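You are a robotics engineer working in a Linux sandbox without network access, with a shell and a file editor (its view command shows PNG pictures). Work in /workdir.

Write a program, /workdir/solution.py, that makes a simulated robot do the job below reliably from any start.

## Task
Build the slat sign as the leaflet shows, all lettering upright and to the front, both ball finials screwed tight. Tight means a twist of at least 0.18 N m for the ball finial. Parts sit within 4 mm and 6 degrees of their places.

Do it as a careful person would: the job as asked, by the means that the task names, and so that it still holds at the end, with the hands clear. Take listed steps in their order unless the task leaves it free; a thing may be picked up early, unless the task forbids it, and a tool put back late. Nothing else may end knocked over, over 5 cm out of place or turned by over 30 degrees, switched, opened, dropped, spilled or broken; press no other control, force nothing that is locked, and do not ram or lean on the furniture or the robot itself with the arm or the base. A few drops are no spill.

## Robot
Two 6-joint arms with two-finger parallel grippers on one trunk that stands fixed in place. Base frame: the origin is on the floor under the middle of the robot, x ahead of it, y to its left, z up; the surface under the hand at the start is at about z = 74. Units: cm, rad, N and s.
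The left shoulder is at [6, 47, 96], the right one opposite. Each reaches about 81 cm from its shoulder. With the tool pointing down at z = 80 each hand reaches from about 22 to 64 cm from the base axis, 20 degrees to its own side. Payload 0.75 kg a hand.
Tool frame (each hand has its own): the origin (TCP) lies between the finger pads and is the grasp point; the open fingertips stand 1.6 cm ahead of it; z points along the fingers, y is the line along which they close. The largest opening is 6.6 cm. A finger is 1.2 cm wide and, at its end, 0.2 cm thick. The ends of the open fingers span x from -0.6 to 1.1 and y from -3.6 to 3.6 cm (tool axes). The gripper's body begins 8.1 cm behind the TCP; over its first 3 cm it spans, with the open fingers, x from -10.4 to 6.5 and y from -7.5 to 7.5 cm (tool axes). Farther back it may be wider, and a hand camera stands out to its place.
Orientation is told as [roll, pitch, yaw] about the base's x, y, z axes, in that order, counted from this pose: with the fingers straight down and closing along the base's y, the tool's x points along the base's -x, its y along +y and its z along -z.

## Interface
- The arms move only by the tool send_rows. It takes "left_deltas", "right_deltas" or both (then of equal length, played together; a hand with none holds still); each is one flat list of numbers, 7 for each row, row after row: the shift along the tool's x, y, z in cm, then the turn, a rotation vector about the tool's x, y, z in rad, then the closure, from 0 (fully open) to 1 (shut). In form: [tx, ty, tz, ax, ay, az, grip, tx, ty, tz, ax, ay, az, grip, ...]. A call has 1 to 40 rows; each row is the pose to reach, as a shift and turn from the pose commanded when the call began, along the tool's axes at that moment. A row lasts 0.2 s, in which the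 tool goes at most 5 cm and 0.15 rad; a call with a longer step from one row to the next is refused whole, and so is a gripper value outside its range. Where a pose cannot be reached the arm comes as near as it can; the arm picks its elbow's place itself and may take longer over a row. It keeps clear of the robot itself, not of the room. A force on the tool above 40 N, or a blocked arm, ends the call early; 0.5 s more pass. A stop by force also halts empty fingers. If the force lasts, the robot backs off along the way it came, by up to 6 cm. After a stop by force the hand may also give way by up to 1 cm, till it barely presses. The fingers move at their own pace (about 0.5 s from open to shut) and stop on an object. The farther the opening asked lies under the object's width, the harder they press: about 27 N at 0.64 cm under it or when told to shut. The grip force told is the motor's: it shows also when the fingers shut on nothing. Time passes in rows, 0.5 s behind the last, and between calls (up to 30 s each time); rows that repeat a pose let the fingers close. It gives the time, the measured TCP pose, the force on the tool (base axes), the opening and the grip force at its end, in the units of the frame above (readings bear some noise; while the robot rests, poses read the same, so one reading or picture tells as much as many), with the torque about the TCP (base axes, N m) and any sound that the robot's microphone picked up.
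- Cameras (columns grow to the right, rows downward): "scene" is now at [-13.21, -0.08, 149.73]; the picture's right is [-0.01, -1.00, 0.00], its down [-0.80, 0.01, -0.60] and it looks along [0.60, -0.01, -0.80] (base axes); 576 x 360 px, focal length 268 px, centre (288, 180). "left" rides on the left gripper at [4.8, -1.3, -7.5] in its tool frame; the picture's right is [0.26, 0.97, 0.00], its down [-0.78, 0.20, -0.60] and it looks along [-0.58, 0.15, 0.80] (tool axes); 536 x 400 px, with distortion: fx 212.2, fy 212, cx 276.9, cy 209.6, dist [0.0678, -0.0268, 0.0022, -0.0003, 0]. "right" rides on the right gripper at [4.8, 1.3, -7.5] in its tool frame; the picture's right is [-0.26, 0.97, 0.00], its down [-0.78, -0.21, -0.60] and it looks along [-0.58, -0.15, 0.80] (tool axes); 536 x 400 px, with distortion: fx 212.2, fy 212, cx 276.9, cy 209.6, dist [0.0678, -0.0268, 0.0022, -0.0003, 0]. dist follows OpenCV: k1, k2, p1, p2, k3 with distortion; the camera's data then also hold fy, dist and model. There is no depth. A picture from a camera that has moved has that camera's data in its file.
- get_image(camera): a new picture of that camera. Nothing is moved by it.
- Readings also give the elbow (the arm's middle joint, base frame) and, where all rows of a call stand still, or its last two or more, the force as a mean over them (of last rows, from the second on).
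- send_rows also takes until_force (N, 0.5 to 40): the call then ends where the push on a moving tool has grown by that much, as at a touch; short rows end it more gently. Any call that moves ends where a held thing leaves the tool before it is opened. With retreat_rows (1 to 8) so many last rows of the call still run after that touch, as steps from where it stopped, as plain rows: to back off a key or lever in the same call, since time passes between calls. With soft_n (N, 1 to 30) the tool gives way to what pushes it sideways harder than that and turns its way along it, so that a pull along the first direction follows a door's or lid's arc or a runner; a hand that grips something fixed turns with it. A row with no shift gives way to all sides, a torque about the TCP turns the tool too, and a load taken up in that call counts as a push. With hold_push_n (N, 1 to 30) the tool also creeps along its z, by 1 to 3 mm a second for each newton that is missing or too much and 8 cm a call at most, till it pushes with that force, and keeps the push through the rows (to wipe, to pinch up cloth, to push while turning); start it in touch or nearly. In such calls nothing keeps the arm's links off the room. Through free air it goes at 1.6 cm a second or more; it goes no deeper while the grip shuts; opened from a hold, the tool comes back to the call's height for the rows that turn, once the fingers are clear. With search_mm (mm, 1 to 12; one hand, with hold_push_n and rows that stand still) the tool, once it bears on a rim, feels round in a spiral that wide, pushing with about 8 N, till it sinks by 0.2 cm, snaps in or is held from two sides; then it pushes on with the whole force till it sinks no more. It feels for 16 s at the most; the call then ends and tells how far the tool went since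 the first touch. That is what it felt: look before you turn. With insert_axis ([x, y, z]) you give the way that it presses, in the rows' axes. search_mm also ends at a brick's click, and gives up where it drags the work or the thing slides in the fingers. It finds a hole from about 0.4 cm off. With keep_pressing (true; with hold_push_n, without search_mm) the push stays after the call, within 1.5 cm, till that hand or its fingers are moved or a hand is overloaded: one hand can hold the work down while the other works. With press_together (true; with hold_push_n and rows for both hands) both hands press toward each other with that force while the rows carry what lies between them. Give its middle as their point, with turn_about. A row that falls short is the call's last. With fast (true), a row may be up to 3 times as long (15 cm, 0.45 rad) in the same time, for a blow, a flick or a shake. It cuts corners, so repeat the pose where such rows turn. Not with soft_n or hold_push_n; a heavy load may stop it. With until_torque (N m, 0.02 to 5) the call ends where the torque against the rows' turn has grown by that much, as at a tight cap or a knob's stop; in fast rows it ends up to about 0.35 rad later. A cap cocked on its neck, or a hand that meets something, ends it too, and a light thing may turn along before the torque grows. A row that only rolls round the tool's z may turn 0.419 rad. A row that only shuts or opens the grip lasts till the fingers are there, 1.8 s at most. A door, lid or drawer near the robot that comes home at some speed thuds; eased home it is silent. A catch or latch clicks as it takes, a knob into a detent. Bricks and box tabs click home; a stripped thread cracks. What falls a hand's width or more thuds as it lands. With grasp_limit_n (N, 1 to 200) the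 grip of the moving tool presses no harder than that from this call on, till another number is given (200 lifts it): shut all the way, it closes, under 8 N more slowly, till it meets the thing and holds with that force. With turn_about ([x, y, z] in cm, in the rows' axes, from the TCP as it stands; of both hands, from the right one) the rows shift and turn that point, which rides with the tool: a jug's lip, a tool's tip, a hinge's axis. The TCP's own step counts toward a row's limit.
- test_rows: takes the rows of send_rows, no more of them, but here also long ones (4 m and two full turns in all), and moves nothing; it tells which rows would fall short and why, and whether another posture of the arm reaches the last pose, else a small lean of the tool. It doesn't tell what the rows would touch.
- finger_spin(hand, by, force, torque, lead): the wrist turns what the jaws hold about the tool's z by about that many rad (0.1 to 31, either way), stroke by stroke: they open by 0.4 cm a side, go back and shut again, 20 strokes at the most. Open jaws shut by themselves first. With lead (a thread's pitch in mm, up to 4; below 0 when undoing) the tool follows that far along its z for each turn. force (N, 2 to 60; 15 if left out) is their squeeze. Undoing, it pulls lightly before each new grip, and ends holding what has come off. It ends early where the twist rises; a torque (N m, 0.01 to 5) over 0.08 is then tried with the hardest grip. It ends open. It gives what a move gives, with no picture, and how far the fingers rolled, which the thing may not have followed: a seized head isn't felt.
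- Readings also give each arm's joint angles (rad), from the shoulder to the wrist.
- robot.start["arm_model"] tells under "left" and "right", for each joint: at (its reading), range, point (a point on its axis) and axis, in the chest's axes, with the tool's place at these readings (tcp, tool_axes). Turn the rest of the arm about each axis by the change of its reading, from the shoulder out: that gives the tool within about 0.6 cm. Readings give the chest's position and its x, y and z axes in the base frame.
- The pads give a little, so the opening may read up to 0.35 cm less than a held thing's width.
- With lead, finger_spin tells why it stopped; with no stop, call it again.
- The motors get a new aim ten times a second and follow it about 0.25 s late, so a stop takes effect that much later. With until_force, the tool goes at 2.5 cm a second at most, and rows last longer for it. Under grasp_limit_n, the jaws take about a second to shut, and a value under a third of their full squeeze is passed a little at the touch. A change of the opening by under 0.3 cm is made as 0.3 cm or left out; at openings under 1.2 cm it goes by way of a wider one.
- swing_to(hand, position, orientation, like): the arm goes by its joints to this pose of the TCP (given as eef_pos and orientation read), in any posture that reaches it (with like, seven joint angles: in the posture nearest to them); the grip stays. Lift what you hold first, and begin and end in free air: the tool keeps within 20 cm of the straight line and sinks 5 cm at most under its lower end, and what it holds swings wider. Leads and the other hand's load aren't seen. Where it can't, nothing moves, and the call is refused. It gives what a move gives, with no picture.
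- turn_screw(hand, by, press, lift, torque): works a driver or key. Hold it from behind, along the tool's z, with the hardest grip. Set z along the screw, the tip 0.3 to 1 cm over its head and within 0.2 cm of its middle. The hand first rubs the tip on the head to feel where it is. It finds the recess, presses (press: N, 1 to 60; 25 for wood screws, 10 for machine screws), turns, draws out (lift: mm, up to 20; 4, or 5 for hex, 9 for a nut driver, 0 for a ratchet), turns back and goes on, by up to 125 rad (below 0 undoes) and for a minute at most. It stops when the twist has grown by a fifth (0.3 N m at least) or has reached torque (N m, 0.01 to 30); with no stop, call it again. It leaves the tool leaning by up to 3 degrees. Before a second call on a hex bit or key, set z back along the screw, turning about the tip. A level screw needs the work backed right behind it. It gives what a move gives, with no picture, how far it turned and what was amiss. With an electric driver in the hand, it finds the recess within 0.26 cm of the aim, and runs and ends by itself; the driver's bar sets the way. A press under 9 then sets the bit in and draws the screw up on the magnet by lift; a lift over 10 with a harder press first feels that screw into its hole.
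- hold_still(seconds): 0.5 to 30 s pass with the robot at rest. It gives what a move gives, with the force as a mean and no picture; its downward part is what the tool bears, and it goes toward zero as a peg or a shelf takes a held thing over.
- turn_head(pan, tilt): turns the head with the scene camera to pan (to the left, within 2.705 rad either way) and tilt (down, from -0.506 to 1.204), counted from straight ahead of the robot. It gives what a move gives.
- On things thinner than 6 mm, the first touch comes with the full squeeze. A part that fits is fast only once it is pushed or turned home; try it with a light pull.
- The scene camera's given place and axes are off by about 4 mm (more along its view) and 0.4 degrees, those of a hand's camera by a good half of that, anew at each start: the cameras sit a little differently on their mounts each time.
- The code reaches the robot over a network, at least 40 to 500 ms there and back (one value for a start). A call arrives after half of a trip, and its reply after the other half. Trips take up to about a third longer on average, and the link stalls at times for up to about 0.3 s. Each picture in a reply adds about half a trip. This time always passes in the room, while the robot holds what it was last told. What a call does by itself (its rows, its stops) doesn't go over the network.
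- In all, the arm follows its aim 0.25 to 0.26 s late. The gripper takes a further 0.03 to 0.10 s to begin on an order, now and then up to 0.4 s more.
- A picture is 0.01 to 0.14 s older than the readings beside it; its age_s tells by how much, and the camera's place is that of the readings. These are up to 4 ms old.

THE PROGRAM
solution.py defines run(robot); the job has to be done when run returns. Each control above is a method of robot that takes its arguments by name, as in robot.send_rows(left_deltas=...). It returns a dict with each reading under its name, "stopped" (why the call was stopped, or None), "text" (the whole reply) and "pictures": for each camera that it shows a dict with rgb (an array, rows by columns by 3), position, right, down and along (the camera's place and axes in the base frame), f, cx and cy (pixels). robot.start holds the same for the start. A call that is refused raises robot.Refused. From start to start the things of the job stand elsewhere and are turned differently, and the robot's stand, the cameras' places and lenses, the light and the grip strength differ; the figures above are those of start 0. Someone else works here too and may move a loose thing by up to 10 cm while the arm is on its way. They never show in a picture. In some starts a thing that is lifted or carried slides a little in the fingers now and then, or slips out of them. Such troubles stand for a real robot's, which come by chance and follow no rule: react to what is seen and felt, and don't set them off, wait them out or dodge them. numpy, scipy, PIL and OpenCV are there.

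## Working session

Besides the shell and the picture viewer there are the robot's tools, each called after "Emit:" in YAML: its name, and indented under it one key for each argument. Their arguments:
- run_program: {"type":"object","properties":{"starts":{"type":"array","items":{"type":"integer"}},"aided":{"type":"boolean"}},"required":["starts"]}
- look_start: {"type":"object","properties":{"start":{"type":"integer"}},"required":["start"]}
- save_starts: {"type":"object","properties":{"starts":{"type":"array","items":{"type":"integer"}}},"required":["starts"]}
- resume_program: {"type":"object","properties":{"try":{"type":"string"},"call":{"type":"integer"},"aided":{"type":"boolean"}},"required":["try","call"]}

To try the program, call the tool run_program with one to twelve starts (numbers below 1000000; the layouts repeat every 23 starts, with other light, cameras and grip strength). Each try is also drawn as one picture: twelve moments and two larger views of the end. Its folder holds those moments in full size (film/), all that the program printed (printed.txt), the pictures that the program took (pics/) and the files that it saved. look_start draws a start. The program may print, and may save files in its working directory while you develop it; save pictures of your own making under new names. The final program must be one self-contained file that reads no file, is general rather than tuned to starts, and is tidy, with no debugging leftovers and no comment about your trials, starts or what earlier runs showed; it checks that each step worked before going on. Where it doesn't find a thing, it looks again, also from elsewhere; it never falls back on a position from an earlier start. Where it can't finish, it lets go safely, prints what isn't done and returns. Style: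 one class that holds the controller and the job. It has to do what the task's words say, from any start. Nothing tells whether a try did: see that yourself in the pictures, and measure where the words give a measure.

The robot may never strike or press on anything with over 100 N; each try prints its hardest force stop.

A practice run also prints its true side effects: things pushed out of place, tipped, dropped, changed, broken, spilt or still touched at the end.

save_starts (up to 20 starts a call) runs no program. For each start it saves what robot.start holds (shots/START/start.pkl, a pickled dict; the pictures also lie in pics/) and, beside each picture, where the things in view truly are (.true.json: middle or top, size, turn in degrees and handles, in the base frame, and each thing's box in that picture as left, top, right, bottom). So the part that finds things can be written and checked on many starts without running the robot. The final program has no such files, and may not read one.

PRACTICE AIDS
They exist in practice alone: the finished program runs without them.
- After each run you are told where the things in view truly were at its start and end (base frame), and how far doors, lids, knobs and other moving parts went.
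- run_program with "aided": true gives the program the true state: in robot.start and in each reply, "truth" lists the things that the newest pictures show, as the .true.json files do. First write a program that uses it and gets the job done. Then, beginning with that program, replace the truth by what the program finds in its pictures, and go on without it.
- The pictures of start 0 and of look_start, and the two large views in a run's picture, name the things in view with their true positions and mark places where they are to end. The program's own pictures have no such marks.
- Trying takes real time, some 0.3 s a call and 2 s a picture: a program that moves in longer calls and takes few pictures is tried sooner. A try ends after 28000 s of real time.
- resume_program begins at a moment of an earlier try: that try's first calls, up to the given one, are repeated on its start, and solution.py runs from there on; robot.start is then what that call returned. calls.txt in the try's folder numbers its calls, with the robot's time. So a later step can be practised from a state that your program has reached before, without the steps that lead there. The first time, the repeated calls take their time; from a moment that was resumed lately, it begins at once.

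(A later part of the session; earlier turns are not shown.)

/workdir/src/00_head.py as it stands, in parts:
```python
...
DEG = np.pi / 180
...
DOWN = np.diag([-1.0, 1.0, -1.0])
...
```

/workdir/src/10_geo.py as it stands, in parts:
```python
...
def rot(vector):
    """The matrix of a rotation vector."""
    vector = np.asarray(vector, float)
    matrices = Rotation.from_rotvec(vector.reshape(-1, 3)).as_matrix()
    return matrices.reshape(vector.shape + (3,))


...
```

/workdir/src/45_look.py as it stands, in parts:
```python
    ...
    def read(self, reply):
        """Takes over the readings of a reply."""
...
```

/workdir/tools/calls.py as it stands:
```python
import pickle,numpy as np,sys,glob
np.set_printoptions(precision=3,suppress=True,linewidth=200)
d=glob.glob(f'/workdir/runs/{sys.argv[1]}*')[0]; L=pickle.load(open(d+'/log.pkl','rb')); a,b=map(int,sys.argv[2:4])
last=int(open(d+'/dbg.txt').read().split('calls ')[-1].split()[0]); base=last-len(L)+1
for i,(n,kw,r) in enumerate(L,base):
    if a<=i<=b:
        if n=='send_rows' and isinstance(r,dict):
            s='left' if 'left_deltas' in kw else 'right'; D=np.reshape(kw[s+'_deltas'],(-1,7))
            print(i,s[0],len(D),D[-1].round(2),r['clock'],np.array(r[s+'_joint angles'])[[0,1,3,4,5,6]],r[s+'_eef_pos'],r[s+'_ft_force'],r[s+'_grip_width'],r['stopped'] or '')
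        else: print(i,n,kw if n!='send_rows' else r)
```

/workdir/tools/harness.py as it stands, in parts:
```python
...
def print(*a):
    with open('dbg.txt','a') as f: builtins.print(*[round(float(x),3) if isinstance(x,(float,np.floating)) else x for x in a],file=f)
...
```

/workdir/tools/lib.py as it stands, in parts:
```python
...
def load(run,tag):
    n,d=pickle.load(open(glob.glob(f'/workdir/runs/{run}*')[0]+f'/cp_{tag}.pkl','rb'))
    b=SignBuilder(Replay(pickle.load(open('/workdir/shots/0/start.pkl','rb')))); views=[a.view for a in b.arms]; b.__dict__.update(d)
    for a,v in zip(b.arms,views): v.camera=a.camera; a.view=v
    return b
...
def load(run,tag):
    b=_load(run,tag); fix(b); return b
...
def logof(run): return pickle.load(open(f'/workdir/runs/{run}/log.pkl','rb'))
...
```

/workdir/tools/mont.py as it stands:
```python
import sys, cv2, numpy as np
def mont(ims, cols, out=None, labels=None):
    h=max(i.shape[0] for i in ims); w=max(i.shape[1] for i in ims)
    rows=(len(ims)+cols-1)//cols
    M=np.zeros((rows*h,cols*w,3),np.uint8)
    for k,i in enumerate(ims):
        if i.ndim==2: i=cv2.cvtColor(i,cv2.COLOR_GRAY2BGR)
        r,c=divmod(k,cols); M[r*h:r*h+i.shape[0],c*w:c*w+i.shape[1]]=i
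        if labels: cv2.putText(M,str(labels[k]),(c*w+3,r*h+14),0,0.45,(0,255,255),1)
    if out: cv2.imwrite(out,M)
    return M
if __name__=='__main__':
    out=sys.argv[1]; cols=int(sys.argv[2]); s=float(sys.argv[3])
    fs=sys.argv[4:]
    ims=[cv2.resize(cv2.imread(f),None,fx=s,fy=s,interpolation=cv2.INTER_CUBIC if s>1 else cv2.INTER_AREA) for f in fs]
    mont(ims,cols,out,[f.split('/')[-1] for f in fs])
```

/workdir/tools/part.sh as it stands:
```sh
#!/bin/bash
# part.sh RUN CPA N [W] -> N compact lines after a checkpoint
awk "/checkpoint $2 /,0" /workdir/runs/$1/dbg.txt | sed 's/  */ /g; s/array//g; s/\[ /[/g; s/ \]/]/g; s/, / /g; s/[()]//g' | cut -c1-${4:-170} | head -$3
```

```bash
cd /workdir && for r in 16 7 22 17 72 73 74 79 81 87; do echo "$r: grip $(grep -m1 '^take' runs/046_start$r/dbg.txt | awk '{print $NF}') $(grep -E '^ *stroke|== checkpoint 1[45] ' runs/046_start$r/dbg.txt | awk '/stroke/{printf "%.2f ", $2} /checkpoint/{printf "| "}')"; done; tail -5 runs/046_start74/printed.txt; tail -3 runs/046_start74/dbg.txt | cut -c1-300
```

```text
16: grip 33.1 0.01 0.03 0.02 0.04 0.04 0.02 0.27 | 0.03 0.03 0.03 0.02 0.03 0.03 0.29 | 
7: grip 22.9 0.01 0.01 0.04 0.01 0.03 0.01 0.27 | 0.01 0.03 0.04 0.03 0.03 0.00 0.29 | 
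22: grip 32.8 0.03 0.01 0.01 0.01 0.03 0.03 0.27 | 0.03 0.02 0.02 0.03 0.03 0.03 0.28 | 
17: grip 21.5 0.02 0.02 0.03 0.02 0.04 0.02 0.21 0.21 0.16 | 0.01 0.06 0.04 0.04 0.02 0.04 0.03 0.22 0.23 0.20 | 
72: grip 21.8 0.03 0.03 0.02 0.03 0.03 0.03 0.27 | 0.04 0.03 0.03 0.02 0.03 0.02 0.26 | 
73: grip 32.8 0.01 0.01 0.02 0.03 0.03 0.04 0.27 | 0.03 0.02 0.03 0.03 0.02 0.03 0.31 | 
74: grip 21.8 0.03 0.04 0.03 0.03 0.03 0.03 0.21 0.22 0.21 | 0.03 0.03 0.03 0.03 0.02 0.02 0.23 0.22 0.18 | 
79: grip 33.0 0.04 0.03 0.02 0.04 0.02 0.04 0.30 | 0.03 0.03 0.04 0.03 0.03 0.03 0.29 | 
81: grip 28.3 0.03 0.02 0.02 0.02 0.03 0.03 0.29 | 0.01 0.02 0.03 0.03 0.03 0.02 0.27 | 
87: grip 20.6 0.02 0.04 0.03 0.03 0.02 0.02 0.25 0.21 0.18 | 0.03 0.04 0.04 0.01 0.01 0.03 0.20 0.21 0.18 | 
built 17
== checkpoint fail call 1637 cpu 195
The sign is not finished: no hand can take the blue star to its place. Still to be done: blue star.
calls 1639 cpu 195
```

```bash
cd /workdir && tools/part.sh 046_start74 17 28 170; tools/part.sh 046_start72 15 50 170 | grep -v option | head -30; tools/part.sh 046_start16 15 70 170 | grep -v option | head -30; grep -A1 -E "stroke 0\.(1[5-9]|2)" runs/046_start87/dbg.txt | grep -v regrip | cut -c1-260
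```

```text
== checkpoint 17 call 1585 cpu 193
plan blue star right [0. -0.05 0.8 -1.58 1.58 0.91] 14.958
# 1591 near blue star 11 0 [0.6] [38]
# 1594 near blue star 4.5 0 [0.7] [29]
take blue star right short [-0.15 0.03 -0.09] width 2.43 21.8
# 1600 send_rows STOPPED stopped in row 1 right hand: the held thing left the tool; the commanded pose is now the measured one
# 1600 TROUBLE the blue star slipped out
== checkpoint trouble1600 call 1600 cpu 194
 suspect ['hand' 'hand' 'star rack'] [44] [0.19] [0.58] [[0. 0. 0. -0. 0. -0.] [-0.28 -0.31 -0.12 0.01 -0.01 0.] [-0.12 0.44 -0.  -0.  -0.  -0.01]]
 option 1.0 0.603 True [66.14 -14.1 75.91 0.06 -0.08 1.5]
 option 1.0 0.684 True [66.1 -14.31 75.81 -0. 0.01 1.49]
 option 1.0 0.263 True [69.84 -12.19 75.5 -0.09 0.01 1.22]
 option 0.733 0.316 True [68.53 -14.76 75.29 0.13 2.24 -2.19]
 option 0.517 0.313 True [66.32 -15.52 75.07 -1.59 0.08 -0.08]
# 1609 sought blue star [66.11 -14.33 75.79 -0.01 0.01 1.49] None
# 1609 TROUBLE no hand can take the blue star to its place
== checkpoint trouble1609 call 1609 cpu 195
# 1616 sought blue star [66.09 -14.3 75.73 -0. 0. 1.48] None
# 1616 TROUBLE no hand can take the blue star to its place
== checkpoint trouble1616 call 1616 cpu 195
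# 1623 sought blue star [66.11 -14.33 75.72 -0.01 0. 1.48] None
# 1623 TROUBLE no hand can take the blue star to its place
== checkpoint trouble1623 call 1623 cpu 195
# 1630 sought blue star [66.08 -14.31 75.74 -0.01 0.01 1.48] None
# 1630 TROUBLE no hand can take the blue star to its place
== checkpoint trouble1630 call 1630 cpu 195
# 1637 sought blue star [66.09 -14.32 75.73 -0.01 0. 1.48] None
# 1637 TROUBLE no hand can take the blue star to its place
== checkpoint 15 call 1296 cpu 162
plan red star right [0. 0. 1.3 -3.05 0. 0.73] 1.99
 colour red star 0.247 [-0.36 0.24 0.01]
# 1301 NOT SEEN red star 11 1 [0.75 0.69 0.63] [12 21 17]
# 1301 TROUBLE the red star is not where it was
== checkpoint trouble1301 call 1301 cpu 163
 colour red star 0.332 [-0.45 0.31 0.04]
# 1308 sought red star [55.72 -27.17 75.79 0. -0. -0.98] star rack
plan red star right [0. 0. 1.3 -3.05 0. 0.73] 1.905
 colour red star 0.268 [-0.33 0.23 0.]
# 1312 NOT SEEN red star 11 0 [0.78 0.71 0.67] [11 21 15]
# 1312 TROUBLE the red star is not where it was
== checkpoint trouble1312 call 1312 cpu 163
 colour red star 0.223 [-0.43 0.28 0.02]
# 1318 sought red star [56.11 -27.75 76.78 -0.34 0.17 2.14] None
plan red star right [0. 0. 1.3 -0. -2.67 -0.] 1.885
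# 1322 near red star 11 7 [0.54] [48]
# 1325 near red star 4.5 0 [0.53] [27]
take red star right short [-0.2 -0.12 -0.04] width 0.74 21.6
 suspect ['grasp'] [26] [0.46] [0.79] [[-0.13 -0.05 0.14 -0.01 -0.21 -0.]]
# 1333 held 0.74 [0.15 -0.01 1.69 0. -0.22 -0.] 1 [0.74] [26]
# 1337 seen 1 [[-0.08 0.19 4.87]] [2.25 2.08 2.07] 0 [0.81 0.29] [19 0]
vantage [1.09 1.42] [0 220 40 180 18]
# 1341 seen 2 [[-0.07 0.0 4.62]] [0.64 0.7 0.79] 3 [0.76 0.86] [72 255]
# 1351 seen 2 [[-0.03 0.01 1.43]] [0.93 0.35 0.99] 0 [0.74 0.67] [25 10]
# 1353 seen 2 [[-0.03 0.01 1.42]] [0.44 0.33 0.56] 0 [0.84 0.85] [64 205]
vantage [0.8 0.94] [0 220 40 180 18]
# 1356 seen 2 [[-0.0 0.03 1.41]] [0.36 0.31 0.46] 0 [0.81 0.87] [73 215]
# 1358 seen 2 [[0.01 0.03 1.39]] [0.35 0.27 0.43] 0 [0.68 0.59] [25 11]
# 1360 seen 2 [[0.01 0.05 1.41]] [0.3 0.26 0.39] 1 [0.82 0.88] [73 215]
== checkpoint 15 call 1721 cpu 278
plan red star right [0. 0. 1.3 -3.09 0. 0.55] 2.729
 colour red star 0.167 [-0.36 0.24 0.03]
# 1726 NOT SEEN red star 11 2 [0.71 0.72 0.71] [10 19 13]
# 1726 TROUBLE the red star is not where it was
== checkpoint trouble1726 call 1726 cpu 278
 colour red star 0.333 [-0.41 0.22 0.03]
# 1733 sought red star [63.66 -35.16 75.79 0. -0. -1.59] star rack
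plan red star right [0. 0. 1.3 -3.09 0. 0.55] 2.389
 colour red star 0.264 [-0.39 0.26 0.04]
# 1737 NOT SEEN red star 11 0 [0.71 0.73 0.71] [10 20 13]
# 1737 TROUBLE the red star is not where it was
== checkpoint trouble1737 call 1737 cpu 279
 colour red star 0.585 [-0.75 0.39 0.02]
# 1744 sought red star [63.63 -35.11 75.79 0. -0. -1.59] star rack
plan red star right [0. 0. 1.3 -3.09 0. 0.55] 2.293
 colour red star 0.202 [-0.38 0.26 0.03]
# 1748 NOT SEEN red star 11 0 [0.73 0.72 0.71] [10 19 13]
# 1748 TROUBLE the red star is not where it was
== checkpoint trouble1748 call 1748 cpu 279
 colour red star 0.314 [-0.47 0.25 0.02]
# 1755 sought red star [63.63 -35.12 75.79 0. -0. -1.59] star rack
plan red star right [0. 0. 1.3 -3.09 0. 0.55] 2.292
 colour red star 0.167 [-0.37 0.22 0.04]
# 1759 NOT SEEN red star 11 0 [0.64 0.73 0.62] [10 15 9]
# 1759 TROUBLE the red star is not where it was
== checkpoint trouble1759 call 1759 cpu 280
 colour red star 0.638 [-0.65 0.35 0.03]
# 1766 sought red star [63.63 -35.11 75.78 0. -0. -1.59] star rack
plan red star right [0. 0. 1.3 -3.09 0. 0.55] 2.29
   stroke 0.246 0.079 -1.346 [ 0.01  0.01  0.02 -0.   -0.    0.01 -0.03  0.02  0.03  0.03  0.06  0.03  0.11  0.13  0.13  0.16  0.14  0.26  0.23  0.12] [ 0.06 -0.02  0.03]
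   stroke 0.209 0.09 -0.78 [0.15 0.13 0.16 0.1  0.16 0.16 0.12 0.14 0.21 0.13 0.15 0.15 0.13 0.19 0.16 0.14 0.16 0.21 0.21 0.17 0.11 0.15 0.17 0.18 0.15 0.18 0.19 0.15 0.19 0.14 0.16 0.18 0.2  0.16 0.12 0.19 0.2  0.17 0.12
 0.09 0.21 0.15 0.16 0.09 0.16 0.16 0.16 0.08] [0.02 0.15 0.01]
--
   stroke 0.176 0.175 -2.459 [0.16 0.18 0.12 0.15 0.18 0.13 0.1  0.11 0.13 0.15 0.19 0.1  0.11 0.17 0.16 0.1  0.12 0.16 0.16 0.17 0.1  0.08 0.14 0.17 0.15 0.11 0.15 0.15 0.15 0.2  0.09 0.16 0.19 0.15 0.12 0.13 0.15 0.15 0.14
 0.09 0.09 0.19 0.14 0.11 0.13 0.16 0.09 0.13 0.13 0.15 0.11 0.15 0.12 0.08 0.08 0.13 0.16 0.11 0.09 0.16 0.15 0.12 0.11 0.08 0.12 0.15 0.1  0.07 0.11 0.08 0.08 0.02] [0.03 0.03 0.08]
--
   stroke 0.2 0.1 2.64 [-0.01 -0.01  0.05  0.03 -0.04  0.    0.04  0.04  0.06  0.06  0.06  0.09  0.03  0.08  0.12  0.11  0.15  0.13  0.18  0.22  0.12  0.15  0.15  0.22  0.18  0.09  0.14  0.18  0.19  0.2   0.13  0.17  0.19
  0.19  0.18  0.11  0.14  0.15  0.15  0.09  0.1   0.2   0.19  0.15  0.15] [-0.05  0.   -0.05]
--
   stroke 0.21 0.112 0.847 [0.23 0.19 0.12 0.15 0.18 0.16 0.18 0.1  0.18 0.21 0.16 0.12 0.1  0.17 0.17 0.13 0.1  0.14 0.18 0.13 0.14 0.1  0.14 0.14 0.17 0.11 0.14 0.17 0.14 0.12 0.19 0.15 0.14 0.19 0.1  0.15 0.17 0.18 0.14
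 0.12 0.18 0.16 0.17 0.14 0.1  0.19 0.16 0.15 0.09] [0.02 0.03 0.04]
--
   stroke 0.18 0.17 0.57 [0.16 0.15 0.14 0.07 0.12 0.13 0.15 0.15 0.09 0.15 0.13 0.19 0.12 0.1  0.17 0.19 0.15 0.1  0.16 0.17 0.15 0.09 0.11 0.18 0.15 0.16 0.09 0.15 0.17 0.16 0.14 0.12 0.14 0.13 0.14 0.07 0.15 0.14 0.11
 0.1  0.13 0.1  0.16 0.08 0.05] [-0.1  -0.05  0.  ]
```

View /workdir/runs/046_start74/film.png

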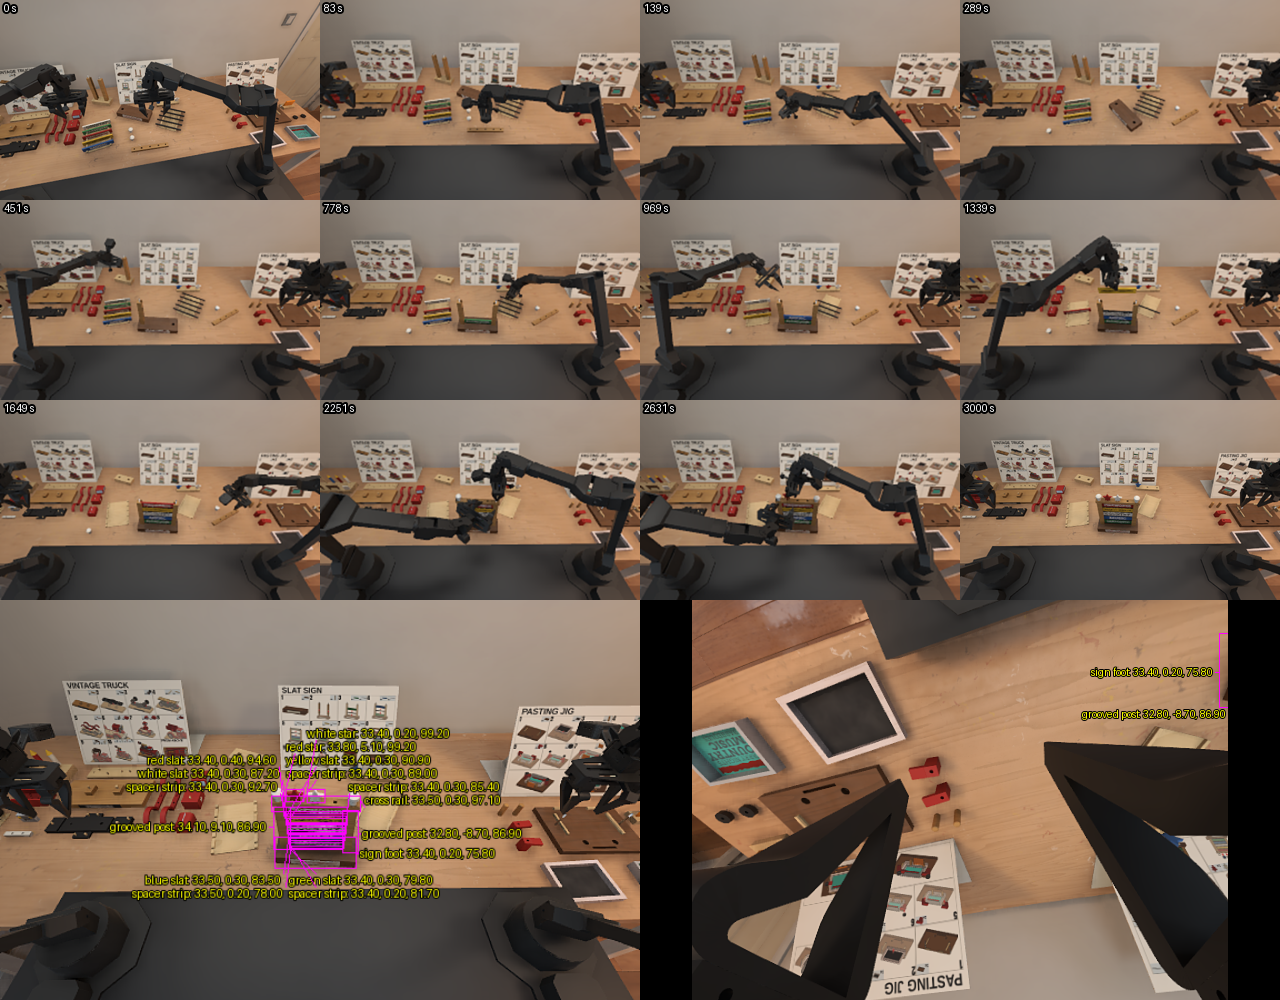

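```bash
cd /workdir && cat > tmp/t1.py <<'E'
exec(open('/workdir/tools/lib.py').read())
np.set_printoptions(precision=3,suppress=True,linewidth=220)
for run in sys.argv[1:]:
  L=logof(run); strokes=[]; back={'left':[],'right':[]}
  for i,(name,kw,r) in enumerate(L):
    if name!='send_rows' or isinstance(r,str): continue
    k=list(kw)[0]; n=k.split('_')[0]; d=np.array(kw[k]).reshape(-1,7)
    if np.abs(d[:,:5]).max()==0 and d[-1,5]!=0:
        R=Rotation.from_euler('xyz',r[n+'_orientation']).as_matrix()@DOWN; t=-R[:,2]@r[n+'_torque']
        if d[-1,6]<1:
            if abs(d[-1,5])>1: back[n].append(t)
            strokes.append([n,[]])
        else: strokes[-1][1].append((d[-1,5],t,r[n+'_grip_width'],r[n+'_joint angles'][6],r[n+'_grasp_force'],*(R.T@r[n+'_ft_force'])))
  for n in ('left','right'):
    S=[np.array(s) for m,s in strokes if m==n and s]
    idle=np.concatenate([s[:,1] for s in S[1:5]])
    print(run,n,'back',np.round(np.mean(back[n]),3),'idle',idle.mean().round(3),idle.std().round(3),'grip',S[1][:,4].mean().round(1),'width',S[1][:,2].mean().round(2))
    for s in S[5:]:
        f=s[s[:,0]<.1]
        if len(f)>25:
            f=f[len(f)-25:] if s[0,1]<.17 else f
            best=max((abs(np.mean((f[:,1]-f[:,1].mean())*np.exp(1j*m*f[:,3]))),m) for m in np.arange(4,40,.5))
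            c=np.mean((f[:,1]-f[:,1].mean())*np.exp(-20j*f[:,3])); ph=(20*f[:,3]+np.angle(c)+np.pi/6)%(2*np.pi)
            print('   n',len(f),'mean',(f[:,1].mean()-idle.mean()).round(3),'amp',round(2*best[0],3),'sides',best[1],'fold',np.array([f[(ph//(np.pi/3))==b,1].mean() if ((ph//(np.pi/3))==b).any() else np.nan for b in range(6)])-idle.mean(),'w',f[:,2].min(),f[:,2].max())
        elif len(f)>3: print('   ',(s[-14:,1]-idle.mean()).round(2))
E
python tmp/t1.py 046_start{87,17,74,7,72,22} 2>&1 | grep -v Warn
```

```text
046_start87 left back -0.044 idle 0.08 0.023 grip 20.0 width 2.5
    [-0.03  0.02  0.03  0.03  0.05  0.03  0.1   0.11  0.11  0.16  0.14  0.26  0.22  0.11]
   n 47 mean 0.158 amp 0.026 sides 19.5 fold [0.174 0.191 0.124 0.141 0.154 0.173] w 2.64 2.64
   n 71 mean 0.155 amp 0.025 sides 19.5 fold [0.176 0.153 0.151 0.129 0.155 0.154] w 2.64 2.64
046_start87 right back -0.049 idle 0.087 0.02 grip 20.0 width 2.51
   n 25 mean 0.161 amp 0.036 sides 19.0 fold [0.175 0.175 0.146 0.134 0.148 0.189] w 2.64 2.64
   n 48 mean 0.167 amp 0.027 sides 19.5 fold [0.189 0.182 0.162 0.134 0.151 0.184] w 2.64 2.64
   n 44 mean 0.174 amp 0.03 sides 20.0 fold [0.195 0.19  0.164 0.127 0.173 0.183] w 2.64 2.64
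046_start17 left back -0.044 idle 0.071 0.024 grip 21.0 width 2.64
   n 25 mean 0.169 amp 0.028 sides 18.5 fold [0.188 0.193 0.149 0.146 0.159 0.183] w 2.61 2.64
   n 61 mean 0.169 amp 0.038 sides 19.5 fold [0.193 0.197 0.139 0.157 0.146 0.182] w 2.64 2.64
046_start17 right back -0.046 idle 0.082 0.02 grip 20.9 width 2.62
    [0.   0.02 0.02 0.18 0.21 0.2  0.19 0.16 0.21 0.17 0.21 0.14 0.25 0.19]
    [0.25 0.19 0.18 0.16 0.27 0.19 0.19 0.21 0.19 0.23 0.2  0.2  0.13 0.19]
    [0.15 0.15 0.15 0.24 0.17 0.14 0.19 0.23]
046_start74 left back -0.068 idle 0.094 0.02 grip 22.2 width 2.62
    [0.13 0.18 0.14 0.19 0.18 0.21 0.23 0.19 0.13 0.19 0.19 0.21 0.16 0.09]
   n 57 mean 0.185 amp 0.029 sides 19.5 fold [0.201 0.2   0.175 0.16  0.168 0.205] w 2.62 2.66
   n 49 mean 0.194 amp 0.019 sides 17.5 fold [0.195 0.209 0.192 0.175 0.198 0.192] w 2.59 2.66
046_start74 right back -0.038 idle 0.081 0.019 grip 22.0 width 2.5
   n 25 mean 0.181 amp 0.031 sides 17.5 fold [0.207 0.182 0.167 0.155 0.16  0.217] w 2.46 2.5
    [0.2  0.22 0.18 0.16 0.13 0.22 0.25 0.12 0.15 0.18]
    [0.18 0.19 0.2  0.17 0.18 0.19]
046_start7 left back -0.055 idle 0.084 0.022 grip 23.2 width 2.47
    [0.   0.03 0.03 0.09 0.07 0.06 0.11 0.12 0.15 0.16 0.2  0.2  0.28 0.28]
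046_start7 right back -0.063 idle 0.098 0.021 grip 23.0 width 2.64
    [-0.   -0.02  0.02  0.02  0.09  0.07  0.07  0.11  0.12  0.17  0.17  0.19  0.29  0.29]
046_start72 left back -0.051 idle 0.077 0.021 grip 22.0 width 2.65
    [-0.05  0.    0.02 -0.02  0.02  0.01  0.    0.02  0.02  0.11  0.17  0.23  0.24  0.29]
046_start72 right back -0.058 idle 0.098 0.02 grip 22.0 width 2.65
    [-0.01  0.06  0.05  0.1   0.16  0.21  0.23  0.23  0.26  0.23  0.19  0.2   0.25  0.27]
046_start22 left back -0.053 idle 0.082 0.02 grip 33.0 width 2.62
    [-0.03 -0.   -0.04 -0.   -0.03 -0.02 -0.    0.03  0.05  0.12  0.17  0.23  0.21  0.32]
046_start22 right back -0.052 idle 0.101 0.022 grip 33.0 width 2.61
    [0.1  0.03 0.08 0.07 0.12 0.1  0.1  0.13 0.14 0.11 0.21 0.22 0.24 0.33]
```

```bash
cd /workdir && cat > tmp/t2.py <<'E'
exec(open('/workdir/tools/lib.py').read())
import re
for run in sorted(glob.glob('runs/04[56]_*')):
    out=[]
    for l in open(run+'/dbg.txt'):
        m=re.match(r'plan (\w+) star (\w+) \[(.*)\] (.*)',l)
        if m:
            v=np.array(m[3].split(),float); R=rot(v[3:]); z=R[:,2]
            s=f"{m[1][0]} z{v[2]:.1f} tilt{abs(np.arcsin(z[1]))/DEG:.0f} lean{abs(np.arctan2(z[0],-z[2]))/DEG:.0f} c{float(m[4]):.0f}"
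            if not out or out[-1]!=s: out.append(s)
    if out:
        def rk(tag):
            try: return pickle.load(open(f'{run}/cp_{tag}.pkl','rb'))[1]['star_rack'].world
            except Exception: return None
        a=rk('15'); b=rk('18') if rk('18') is not None else rk('fail')
        print(run[5:],' | '.join(out),np.round(a[:2,3],1),(b-a)[:2,3].round(1))
E
python tmp/t2.py; grep -h -B3 -A3 "STOPPED" runs/046_start79/dbg.txt | cut -c1-200; python - <<'E'
import pickle
s=pickle.load(open('/workdir/shots/0/start.pkl','rb'))
print(s['arm_model']['right']['range'])
E
```

```text
045_start1 r z1.3 tilt9 lean5 c5 | w z1.3 tilt6 lean0 c3 | b z1.3 tilt12 lean15 c7 [ 65.4 -32. ] [-0.3  0.2]
045_start10 r z1.3 tilt9 lean15 c6 | w z1.3 tilt6 lean5 c4 [ 64.9 -32.2] [-0.2  0.2]
045_start18 r z1.3 tilt0 lean20 c2 | w z1.3 tilt0 lean5 c0 [ 61.2 -26.6] [-0.1  0.2]
045_start19 r z1.3 tilt3 lean20 c4 | w z1.3 tilt0 lean10 c2 | b z1.3 tilt9 lean20 c7 [ 64.3 -31.3] [-0.2  0.2]
045_start20 r z1.3 tilt0 lean15 c1 | w z1.3 tilt0 lean5 c0 | b z1.3 tilt0 lean15 c1 [ 61.3 -30.3] [-0.8 -0. ]
045_start9 r z1.3 tilt0 lean15 c1 | w z1.3 tilt0 lean5 c0 [ 60.7 -33.8] [-0.  0.]
046_start16 r z1.3 tilt0 lean20 c3 | r z1.3 tilt0 lean20 c2 | w z1.3 tilt0 lean5 c0 | b z1.3 tilt6 lean10 c4 [ 63.8 -35.3] [-0.2  0.1]
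046_start17 r z1.3 tilt0 lean20 c1 | w z1.3 tilt0 lean5 c0 | b z1.3 tilt0 lean0 c0 [ 58.2 -30.1] [-0.4  0. ]
046_start22 r z1.3 tilt3 lean20 c3 | w z1.3 tilt0 lean5 c1 | b z1.3 tilt8 lean30 c8 [ 63.8 -25.6] [-0.3  0.1]
046_start7 r z1.3 tilt0 lean10 c1 | w z1.3 tilt0 lean0 c0 | b z1.3 tilt3 lean10 c2 [ 63.3 -35.9] [-0.3  0.1]
046_start72 r z1.3 tilt0 lean27 c2 | w z1.3 tilt0 lean15 c1 | b z1.3 tilt0 lean0 c0 [ 55.9 -27.3] [0.  0.1]
046_start73 r z1.3 tilt0 lean15 c1 | w z1.3 tilt0 lean0 c0 | b z1.3 tilt0 lean15 c1 [ 58.3 -26.1] [-0.5 -0.1]
046_start74 r z1.3 tilt11 lean20 c8 | w z1.3 tilt6 lean10 c4 | b z0.8 tilt60 lean1 c15 [ 64.4 -21.6] [0.1 0. ]
046_start79 r z1.3 tilt9 lean15 c6 | w z1.3 tilt6 lean5 c4 | b z1.3 tilt12 lean15 c8 [ 65.2 -31.5] [-0.2  0.1]
046_start81 r z1.3 tilt0 lean20 c1 | w z1.3 tilt0 lean5 c0 | b z1.3 tilt0 lean10 c1 [ 58.8 -27.5] [-0.3  0. ]
046_start87 r z1.3 tilt0 lean20 c2 | w z1.3 tilt0 lean0 c0 | b z1.3 tilt6 lean20 c5 [ 61.2 -26. ] [-0.2  0.1]
    [  33.     -9.89   74.   -102.72] [-9.25 -0.28  3.22] [9.8, 1.1, 5.2]
haul -1 right [-4.1  4.1 -0. ] [-2.8   3.59  0.  ] 20.0 [ 31.58  -6.5   74.   -93.69]
    [ 31.81  -6.87  74.   -93.08] [-9.27 -0.18  3.16] [1.3, -16.4, 10.0]
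# 158 send_rows STOPPED stopped in row 9 (right hand): the force on the tool passed its limit at 40 N (the readings are from after the stop); the commanded pose is now the measured one
haul -1 right [-1.5  5.6 -0. ] [0.03 3.93 0.  ] 20.0 [ 31.91  -2.94  74.   -92.61]
    [ 31.94  -3.04  74.   -92.34] [-8.97  0.    2.95] [2.8, 5.1, 0.0]
haul -1 right [-0.75  2.8  -0.  ] [-2.29  4.49  0.  ] 13.902 [ 30.59   1.46  74.   -86.25]
[[-3.05433, 3.05433], [-1.81514, 1.22173], [0.0, 0.0], [0.03491, 3.10669], [-3.05433, 3.05433], [-1.8326, 2.19911], [-3.05433, 3.05433]]
```

```bash
cd /workdir && cat src/60_haul.py; tools/part.sh 046_start79 clear 30 150; python tools/calls.py 046_start79 150 162 | cut -c1-200
```

```text
    # ----------------------------------------------------------------------- hauling the foot

    def chart(self):
        """Works out what it costs to haul the foot to a good site, from each place and by each hole."""
        counts = 35, 33, 49
        places = CHART_CORNER + CHART_CELL * np.stack(grid(*map(np.arange, counts)), 1)
        frames = upright(*places.T[:2], TABLE, places[:, 2])
        others = self.things(but=[self.table, self.foot, *self.left.body, *self.right.body])
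        floor = np.stack(grid(np.arange(0, 90, 0.5), np.arange(-45, 45, 0.5), TABLE + 1.3), 1)
        free = np.minimum(gaps(floor, others), gaps(floor - Z, others)).reshape(180, 180)
        free -= 0.5 * distance_transform_edt(free < 0)
        rim = np.stack(grid(np.linspace(-11.5, 11.5, 13), np.linspace(-4.25, 4.25, 5), 0), 1)
        rim = rim[(np.abs(rim[:, 0]) > 11) | (np.abs(rim[:, 1]) > 4)]
        room = map_coordinates(free, (2 * apply(frames, rim) + 90 * Y).T[:2], order=1, mode="nearest")
        crowding = 3 * np.maximum(2 - room.min(0).reshape(counts), 0) ** 2.5
        holes = apply(frames, np.outer([-1, 1], POST_X * X))
        spans = np.min([length((holes - arm.base.world[:3, 3])[..., :2]).T for arm in self.free_arms()], 0)
        tolls = 1 + crowding + 0.3 * np.maximum(spans - 64, 0).reshape(2, *counts) ** 2
        values = [np.minimum(unrest(places).reshape(counts) + crowding, 500)] * 2
        for k in [0, 1] * 45:
            ends, risks = hauled(places[:, None], 2 * k - 1, HAULS[:12])
            onward = (charted(tolls[k] + values[k], ends) + risks).min(1).reshape(counts)
            values[k] = np.minimum(values[k], onward)
            values[1 - k] = np.minimum(values[1 - k], values[k] + tolls[k] + 4)
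        return SimpleNamespace(crowding=crowding, tolls=tolls, values=values)

    def next_haul(self, chart, pinned, slack):
        """The hole to draw next and the places that the foot is to pass, or None if it may stay."""
        start = np.r_[self.foot.world[:2, 3], yaw_of(self.foot.world)][None]
        steps = np.stack(grid(HAULS[:-1], HAULS, HAULS))
        least, best = (unrest(start) + charted(chart.crowding, start))[0] - slack, None
        for k, hole in enumerate((-1, 1)):
            places, costs = [start], (hole != pinned) * (charted(chart.tolls[k], start) + 4)
            for step in steps:
                ends, risks = hauled(places[-1], hole, step)
                costs = costs + (charted(chart.tolls[k], ends) + risks - 0.3) * np.abs(step) / 3
                places.append(ends)
            costs += np.minimum(charted(chart.values[k], ends),
                                unrest(ends) + charted(chart.crowding, ends))
            costs += 0.3 * np.abs(np.diff(steps, axis=0)).sum(0) / 3
            if costs.min() < least:
                x, y, yaw = np.array([at[costs.argmin()] for at in places[1:3]]).T
                least, best = costs.min(), (hole, upright(x, y, TABLE, yaw))
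        return best

    def pin(self, arm, foot, hole, spin):
        """The tool's poses with its shut fingertips in a hole of the foot, from corner to corner."""
        tips = (foot @ shift(hole * POST_X, 0, FOOT_HEIGHT - 0.55))[..., :3, 3]
        out = (tips - arm.base.world[:3, 3]) * (1, 1, 0)
        lean = np.arcsin(np.clip((length(out) - 56) / 22, 0, 0.8))
        return (pose(tips, rot(np.cross(unit(out), Z) * lean[..., None]))
                @ leaning(yaw_of(foot) + spin, 0) @ pose(0.15 * X - TIP))

    def hook(self, hole, way):
        """Sets shut fingertips into a hole of the foot; returns the arm and its spin."""
        foot, spins, options = self.foot, (np.arange(4) + 0.5) * np.pi / 2, {}
        for arm in self.free_arms():
            tools = self.pin(arm, np.array([foot.world, *way]), hole, spins[:, None])
            paths = self.posture(arm, np.concatenate([shift(z=1.2) @ tools[:, :1], tools], 1))
            costs = 8 * paths[:, -1, 1] + np.abs(paths[:, -1, 5])
            for i, cost in self.choose(arm, paths, costs, enough=0.3, width=0, ignore=[
                    foot, *arm.other.body]).items():
                options[cost] = arm, spins[i]
        require(options, "no hand reaches the foot")
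        arm, spin = options[min(options)]
        self.come_near(arm, foot, lambda: self.pin(arm, foot.world, hole, spin), OPEN)
        self.grip(arm, 0)
        for x, y in (0, 0), (0.25, 0), (0.1, 0.25), (0.1, -0.25), (-0.25, 0), (0.45, 0):
            goal = self.pin(arm, foot.world, hole, spin) @ shift(x, y)
            self.settle(arm, arm.hand, shift(z=1) @ goal, [TIP], 0.08)
            self.slide(arm, -Z, free=False)
            self.press(arm, -PIN_PRESS * Z)
            if self.look(arm, [foot]) and self.is_hooked(arm, hole):
                print('hooked', x, y) #D
                return arm, spin
            self.unhook(arm)
        raise RuntimeError("the fingertips did not get into the foot")

    def is_hooked(self, arm, hole):
        tip = apply(inv(self.foot.world) @ arm.hand.world, TIP) - (hole * POST_X, 0, FOOT_HEIGHT)
        return length(tip[:2]) < 0.8 and tip[2] < -0.05

    def unhook(self, arm):
        self.press(arm, 0 * Z)
        self.slide(arm, 3 * Z, pace=1)

    def haul_foot(self):
        """The foot is too wide to grip. It is drawn to the site by its holes, one at a time."""
        foot, chart, hooked, pinned, friction = self.foot, self.chart(), None, 0, 10.0
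        for count in range(45):
            hole, way = self.next_haul(chart, pinned if hooked else 0, 2 + 0.3 * count) or (0, None)
            if hooked:
                arm, spin = hooked
                path = hole == pinned and self.posture(arm, self.pin(arm, way, hole, spin))
                if hole != pinned or not self.choose(arm, path[None], 0, -0.3, stretch=0.03, ignore=[foot]):
                    hooked = self.unhook(arm)
            if not hole:
                return
            if not hooked:
                hooked, pinned = self.hook(hole, way), hole
                continue
            start, goal = apply(np.array([foot.world, way[-1]]), [hole * POST_X * X])[:, 0]
            self.follow(arm, path, 0.7, friction * unit(goal - start) - PIN_PRESS * Z)
            step = (apply(arm.hand.world, TIP) - start) * (1, 1, 0)
            friction = np.clip(friction + 3 * (goal - start - step) @ unit(goal - start), 3, 20)
            place = np.r_[foot.world[:2, 3], yaw_of(foot.world)]
            for _ in range(4):
                place, _ = hauled(place, hole, (step[0] + 1j * step[1]) / 4)
            self.lay(foot, upright(*place[:2], TABLE, place[2]), 0.7)
            print('haul', hole, arm.name, goal - start, step, friction, xyt(foot.world)) #D
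            if not (self.look(arm, [foot]) and self.is_hooked(arm, hole)):
                hooked = self.unhook(arm)
                self.seek(foot)
            print('   ', xyt(foot.world), apply(inv(self.foot.world) @ arm.hand.world, TIP), self.reply[arm.name + '_ft_force']) #D
        raise RuntimeError("the foot did not get to the site")
== checkpoint clear call 100 cpu 22
# 106 near foot 11 1 [0.68] [217]
# 109 near foot 4.5 0 [0.72] [189]
hooked 0 0
haul 1 right [-5.6 -1.5 0.] [-5.65 -1.95 0.] 9.513 [53.77 -7.79 74. -108.13]
 [54.33 -7.71 74. -109.85] [9.17 -0.28 3.29] [12.8 7.8 7.2]
haul 1 right [-6. -0. 0.] [-5.49 -0.65 0.] 11.046 [50.62 -9.23 74. -122.6]
 [51.13 -9.26 74. -123.85] [9.18 -0.26 3.32] [12.8 4.5 5.9]
haul 1 right [-6. -0. 0.] [-5.38 -0.74 0.] 12.897 [46.97 -11. 74. -134.01]
 [47.4 -11.08 74. -135.1] [9.18 -0.24 3.3] [13.2 2.7 5.4]
haul 1 right [-6. -0. 0.] [-5.45 -0.7 0.] 14.556 [42.79 -12.75 74. -143.33]
 [43.14 -12.77 74. -143.33] [9.19 -0.24 3.31] [13.4 1.8 7.1]
haul 1 right [-3. -0. -0.] [-2.64 -0.57 0.] 15.635 [40.76 -13.71 74. -146.25]
 [41.06 -13.7 74. -145.78] [9.19 -0.25 3.32] [14.6 3.3 6.5]
# 136 near foot 11 0 [0.92] [139]
# 139 near foot 4.5 0 [0.91] [121]
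hooked 0 0
haul -1 right [-5.2 3. -0.] [-4.73 2.43 0.] 17.688 [37.72 -12.93 74. -131.77]
 [37.96 -12.76 74. -132.22] [-8.61 -0.29 3.26] [4.8 -3.2 5.9]
haul -1 right [-5.2 3. -0.] [-4.35 2.36 0.] 20.0 [35.36 -11.64 74. -118.42]
 [35.43 -11.37 74. -117.73] [-8.62 -0.29 3.25] [8.1 0.2 3.4]
haul -1 right [-5.2 3. -0.] [-4.79 2.68 0.] 20.0 [32.84 -9.5 74. -102.62]
 [33. -9.89 74. -102.72] [-9.25 -0.28 3.22] [9.8 1.1 5.2]
haul -1 right [-4.1 4.1 -0.] [-2.8 3.59 0.] 20.0 [31.58 -6.5 74. -93.69]
 [31.81 -6.87 74. -93.08] [-9.27 -0.18 3.16] [1.3 -16.4 10.0]
# 158 send_rows STOPPED stopped in row 9 right hand: the force on the tool passed its limit at 40 N the readings are from after the stop; the commande
haul -1 right [-1.5 5.6 -0.] [0.03 3.93 0.] 20.0 [31.91 -2.94 74. -92.61]
 [31.94 -3.04 74. -92.34] [-8.97 0. 2.95] [2.8 5.1 0.0]
haul -1 right [-0.75 2.8 -0.] [-2.29 4.49 0.] 13.902 [30.59 1.46 74. -86.25]
 suspect ['hand' 'hand' 'foot'] [125] [0.52] [0.72] [[-0. 0. 0. -0. -0. -0.] [-0.12 0.33 0.02 -0.  -0.  -0.] [1.15 -0.17 0.  0.  0.  0.01]]
150 hold_still {'seconds': 0.5}
151 get_image {'camera': 'right'}
152 r 11 [ 3.44  4.16  0.51 -0.    0.   -0.24  1.  ] 337.4 [0.979 0.878 1.087 0.099 1.197 0.407] [34.68, -1.02, 79.11] [11.3, 0.4, 5.7] 0.0 
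153 hold_still {'seconds': 0.5}
154 get_image {'camera': 'right'}
155 r 17 [ 0.71  4.8   0.97 -0.   -0.01 -0.19  1.  ] 343.1 [1.051 0.935 0.976 0.094 1.25  0.307] [32.08, 2.16, 79.12] [2.8, -15.8, 9.2] 0.0 
156 hold_still {'seconds': 0.5}
157 get_image {'camera': 'right'}
158 r 11 [-3.98  2.66 -0.45 -0.06 -0.22 -0.02  1.  ] 347.1 [1.08  0.949 0.962 0.082 1.107 0.309] [32.28, 5.43, 78.82] [2.1, 3.4, -0.1] 0.0 stopped in row 9 (right hand): the force on the tool passed i
159 hold_still {'seconds': 0.5}
160 get_image {'camera': 'right'}
161 r 6 [-1.7   4.86 -0.47 -0.08 -0.14 -0.03  1.  ] 350.6 [1.14  0.944 0.963 0.103 0.965 0.321] [30.11, 9.53, 79.67] [-0.9, -3.8, -0.1] 0.0 
162 hold_still {'seconds': 0.5}
```

```bash
cd /workdir && tools/part.sh 046_start73 14 125 135 | grep -vE "suspect" | cut -c1-110; tools/part.sh 046_start73 14 125 260 | grep -E "suspect" | head -8
```

```text
== checkpoint 14 call 1195 cpu 169
plan finial right [-0.15 0. 0.75 0. 3.14 0.] 0.0
# 1201 near finial 11 0 [0.67] [25]
# 1204 near finial 4.5 0 [0.89] [27]
take finial right short [0.14 0.12 -0.03] width 2.5 32.9
# 1217 held 2.5 [0.1 0.01 1.35 -0. -0.12 -0.] 1 [0.66] [29]
# 1220 seen 3 [[0.41 -0.06 4.04]] [1.46 0.58 0.77] 1 [0.58 0.61 0.69] [29 10 65]
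vantage [1.01 1.2] [1 0 70 180 14]
# 1225 seen 3 [[0.28 0.05 4.1]] [0.44 0.69 0.33] 4 [0.51 0.72 0.81] [30 52 175]
# 1234 seen 3 [[-0.01 0.01 0.56]] [0.59 0.56 0.5] 1 [0.49 0.77 0.67] [36 9 84]
# 1236 seen 3 [[0.01 0.01 0.53]] [0.32 0.59 0.35] 1 [0.65 0.76 0.78] [23 47 159]
vantage [0.92 1.07] [1 340 70 180 14]
# 1239 seen 3 [[-0.05 0.04 0.68]] [0.35 0.62 0.29] 2 [0.7  0.86 0.66] [28 136 129]
# 1248 seen 2 [[0.01 0.01 0.7]] [0.54 0.52 0.5] 0 [0.34 0.84 0.58] [40 14 77]
# 1250 seen 3 [[0.01 0.02 0.74]] [0.34 0.59 0.27] 2 [0.58 0.82 0.76] [30 147 130]
 path [-0.05 -0.11 -0.57] [2.0 5.2 5.1]
# 1253 seen 3 [[0.06 -0.04 0.31]] [0.42 0.83 0.33] 2 [0.64 0.81 0.74] [29 141 128]
in 1 [-0.01]
vantage [0.97 1.11] [1 260 55 180 23]
# 1259 seen 3 [[0.22 -0.22 1.15]] [0.67 0.54 0.38] 1 [0.48 0.76 0.73] [48 43 211]
# 1263 seen 2 [[-0.03 0.01 0.58]] [0.68 0.56 0.42] 1 [0.37 0.81 0.56] [40 13 79]
# 1265 seen 3 [[-0.03 0.04 0.56]] [0.79 0.53 0.36] 1 [0.5  0.75 0.71] [43 40 211]
 path [-0.16 -0.11 -0.56] [2.2 2.3 12.5]
# 1268 seen 3 [[0.1 -0.09 0.29]] [1.38 0.63 0.71] 4 [0.56 0.74 0.7] [42 37 212]
in 2 [0.01]
vantage [1.09 1.24] [0 240 55 180 18]
# 1272 seen 3 [[0.03 -0.09 1.23]] [1.01 0.67 0.51] 3 [0.52 0.78 0.86] [44 106 233]
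# 1282 seen 3 [[0.28 -0.02 0.55]] [1.68 0.55 0.46] 1 [0.58 0.78 0.58] [29 11 81]
# 1284 seen 3 [[0.26 -0.02 0.57]] [0.99 0.55 0.3] 1 [0.48 0.84 0.85] [44 91 228]
# 1294 seen 3 [[0.06 0.03 0.48]] [1.38 0.52 0.55] 0 [0.59 0.76 0.6] [28 8 83]
# 1296 seen 3 [[0.01 0.04 0.51]] [0.92 0.54 0.32] 1 [0.49 0.87 0.84] [40 92 226]
 path [-0.13 -0.07 -0.54] [2.3 4.9 8.0]
# 1299 seen 3 [[-0.01 0.13 0.22]] [1.47 1.16 1.12] 2 [0.56 0.84 0.85] [39 91 225]
in 3 [0.08]
vantage [1.03 1.22] [1 320 55 180 18]
# 1304 seen 3 [[0.24 -0.22 1.18]] [0.44 0.65 0.38] 1 [0.62 0.71 0.79] [17 41 267]
# 1309 seen 3 [[0.04 -0.15 0.73]] [1.56 0.59 0.84] 4 [0.5  0.74 0.69] [25 8 85]
# 1311 seen 3 [[-0.2 -0.19 0.99]] [0.49 0.59 0.67] 1 [0.72 0.74 0.79] [6 38 272]
# 1314 seen 3 [[0.09 -0.04 0.34]] [1.45 0.54 0.71] 2 [0.55 0.79 0.6] [28 11 92]
# 1316 seen 3 [[-0.06 -0.02 0.41]] [0.49 0.54 0.44] 2 [0.61 0.76 0.8] [12 34 264]
 path [-0.02 -0.09 -0.65] [2.5 4.8 6.9]
# 1319 seen 3 [[-0.13 -0.1 0.44]] [0.5 0.79 0.65] 1 [0.68 0.75 0.8] [8 33 266]
in 4 [-0.14]
vantage [1.02 1.2] [0 260 55 180 23]
# 1324 seen 3 [[0.46 -0.23 1.05]] [2.4 0.6 0.67] 2 [0.62 0.77 0.72] [43 46 224]
# 1328 seen 2 [[0.3 0.1 0.64]] [1.11 0.71 0.67] 1 [0.55 0.06 0.78] [25 0 90]
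# 1330 seen 3 [[0.32 0.12 0.63]] [1.13 0.52 0.39] 0 [0.46 0.83 0.73] [37 44 227]
# 1336 seen 2 [[0.06 0.12 0.59]] [1.14 0.69 0.46] 0 [0.57 0.06 0.75] [25 0 91]
# 1338 seen 3 [[-0.9 0.13 0.69]] [1.22 0.49 0.88] 1 [0.58 0.84 0.71] [27 51 229]
# 1342 seen 2 [[0.05 0.15 0.65]] [1.2 0.5 0.89] 2 [0.37 0.76 0.59] [34 17 88]
# 1344 seen 3 [[0.35 0.16 0.73]] [2.01 0.49 0.57] 1 [0.61 0.84 0.73] [42 48 229]
# 1354 seen 3 [[0.33 0.1 0.76]] [1.27 0.56 0.49] 2 [0.56 0.57 0.63] [30 6 89]
# 1356 seen 3 [[0.35 0.11 0.74]] [1.19 0.47 0.33] 1 [0.5  0.83 0.73] [42 48 229]
vantage [0.99 1.15] [1 0 70 180 14]
# 1361 seen 3 [[0.2 0.17 0.76]] [0.39 0.51 0.26] 2 [0.65 0.8  0.78] [21 57 199]
# 1366 seen 3 [[0.08 0.15 0.58]] [0.8 0.49 0.43] 0 [0.61 0.77 0.59] [28 13 92]
# 1368 seen 3 [[0.08 0.16 0.61]] [0.33 0.51 0.26] 1 [0.61 0.79 0.77] [22 54 199]
 path [-0.13 -0.14 -0.56] [2.1 4.8 7.0]
# 1371 seen 3 [[0.29 0.03 0.49]] [0.38 0.8 0.38] 3 [0.47 0.79 0.78] [12 52 195]
in 6 [-0.19]
vantage [0.98 1.22] [0 280 55 180 23]
# 1376 seen 3 [[0.25 -0.0 1.22]] [0.65 0.54 0.37] 3 [0.5  0.63 0.73] [52 23 139]
# 1385 seen 3 [[-0.11 -0.16 0.49]] [0.78 0.54 0.64] 1 [0.59 0.76 0.72] [29 8 91]
# 1387 seen 3 [[-0.09 -0.18 0.5]] [0.84 0.48 0.35] 1 [0.47 0.64 0.76] [47 18 133]
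# 1393 seen 3 [[0.08 -0.15 0.7]] [0.8 0.5 0.36] 0 [0.56 0.73 0.67] [32 7 91]
# 1395 seen 3 [[-0.13 -0.16 0.71]] [1.55 0.46 1.1] 1 [0.55 0.63 0.75] [44 18 134]
# 1405 seen 3 [[0.29 -0.23 0.71]] [0.77 0.43 0.56] 1 [0.61 0.76 0.56] [35 18 85]
# 1407 seen 3 [[0.31 -0.14 0.73]] [1. 0.45 0.39] 1 [0.55 0.64 0.78] [49 19 137]
# 1410 seen 3 [[0.1 -0.2 0.54]] [0.82 0.49 0.44] 1 [0.58 0.71 0.68] [35 8 92]
# 1412 seen 3 [[0.05 -0.22 0.37]] [2.15 0.46 0.75] 1 [0.58 0.59 0.76] [47 17 136]
 path [-0.14 -0.04 -0.16] [2.8 4.0 3.2]
# 1415 seen 3 [[0.09 -0.26 -0.13]] [2.06 0.59 0.79] 1 [0.58 0.58 0.76] [46 14 135]
in 7 [0.43]
down [-1.9 -6.5 -2.7] [[0.08 -0.23 -0.14]]
# 1418 seen 3 [[0.38 -0.24 0.01]] [1.24 0.65 0.68] 4 [0.61 0.73 0.69] [26 8 97]
home [[0.38 -0.24 0.01]]
vantage [0.47 0.54] [1 20 55 270 14]
after [-0.01 0.01 -0.03 0.02 -0.05 -0.]
== checkpoint on14 call 1423 cpu 237
take post left short [0.16 0.18 -0.22] width 2.35 32.4
# 1439 regrip [-0.04 0.11 -0.03] 2.57 0.601 11 [0.89 0.74 0.76] [27 11 196]
 stroke 0.03 0.081 2.887 [-0.01 -0.04 0.01]
# 1463 regrip [0.07 0.08 0.12] 2.57 0.593 5 [0.69 0.77 0.82] [39 21 180]
 stroke 0.024 0.085 2.896 [-0.04 0.01 -0.03]
# 1488 regrip [0.03 -0. 0.] 2.62 0.555 2 [0.77 0.73 0.77] [38 20 180]
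 stroke 0.029 0.09 2.884 [0.02 -0. -0.01]
# 1513 regrip [-0.12 0.03 0.07] 2.62 0.474 2 [0.73 0.73 0.78] [39 21 179]
 stroke 0.027 0.09 2.893 [0. -0.01 -0.01]
# 1537 regrip [0.03 0.01 -0.03] 2.62 0.373 2 [0.75 0.76 0.8] [39 21 177]
 stroke 0.016 0.09 2.886 [0. 0. -0.]
# 1561 regrip [-0.01 0.02 -0.07] 2.62 0.274 2 [0.75 0.77 0.81] [39 22 182]
 stroke 0.031 0.09 2.905 [-0. -0. -0.01]
# 1585 regrip [0.04 -0.01 -0.16] 2.62 0.195 1 [0.76 0.77 0.8] [39 22 180]
 stroke 0.31 0.09 1.114 [-0.01 0.02 0.02 0.04 -0.01 -0.02 0.06 0.01 0.08 0.05 0.02 0.08 0.03 0.11 0.12 0.16 0.
== checkpoint 15 call 1609 cpu 240
plan red star right [0. 0. 1.3 -3.11 0. 0.41] 1.047
 colour red star 0.496 [-0.52 0.33 0.02]
# 1614 near red star 11 1 [0.72 0.77 0.75] [11 13 8]
 colour red star 0.5 [-0.59 0.33 0.06]
# 1617 near red star 4.5 0 [0.73 0.71 0.71] [12 24 6]
take red star right short [0.1 0.01 0.14] width 0.72 33.3
# 1624 held 0.72 [0.22 -0. 1.65 0. 0. -0.] 0 [0.73] [25]
# 1627 seen 2 [[0.21 0.08 5.15]] [0.62 0.37 0.87] 2 [0.72 0.78] [25 40]
vantage [0.87 1.07] [1 320 40 180 18]
 suspect ['grasp'] [34] [0.53] [0.66] [[-0.16 0.  -0.07 -0.  -0.16 0.]]
 suspect ['grasp'] [22 48 159] [0.58 0.75 0.79] [0.69 0.76 0.78] [[-0.  -0.  0.07 0.  -0.  0.]]
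 suspect ['grasp'] [28 144 133] [0.57 0.85 0.58] [0.69 0.85 0.67] [[0.01 0.  -0.05 -0.  0.08 0.]]
 suspect ['grasp'] [39 11 82] [0.48 0.78 0.58] [0.6 0.78 0.57] [[-0.14 0.01 0.  -0.01 -0.14 0.]]
 suspect ['grasp'] [32 8 83] [0.54 0.74 0.6] [0.61 0.74 0.6] [[-0.1  0.  0.03 -0.  -0.07 -0.]]
 suspect ['hand' 'hand' 'foot'] [41 90 222] [0.52 0.84 0.82] [0.64 0.85 0.87] [[-0.05 -0.04 -0.11 0.  -0.  0.] [0.14 0.22 0.15 -0.  -0.  -0.] [-0.07 0.13 0.  0.  -0.  0.]]
 suspect ['grasp'] [30 9 85] [0.49 0.74 0.69] [0.61 0.74 0.67] [[-0.12 0.03 -0.13 0.01 -0.16 -0.]]
 suspect ['grasp'] [13 38 272] [0.53 0.73 0.79] [0.74 0.73 0.79] [[0.02 -0.01 -0.13 -0.  0.03 0.]]
```

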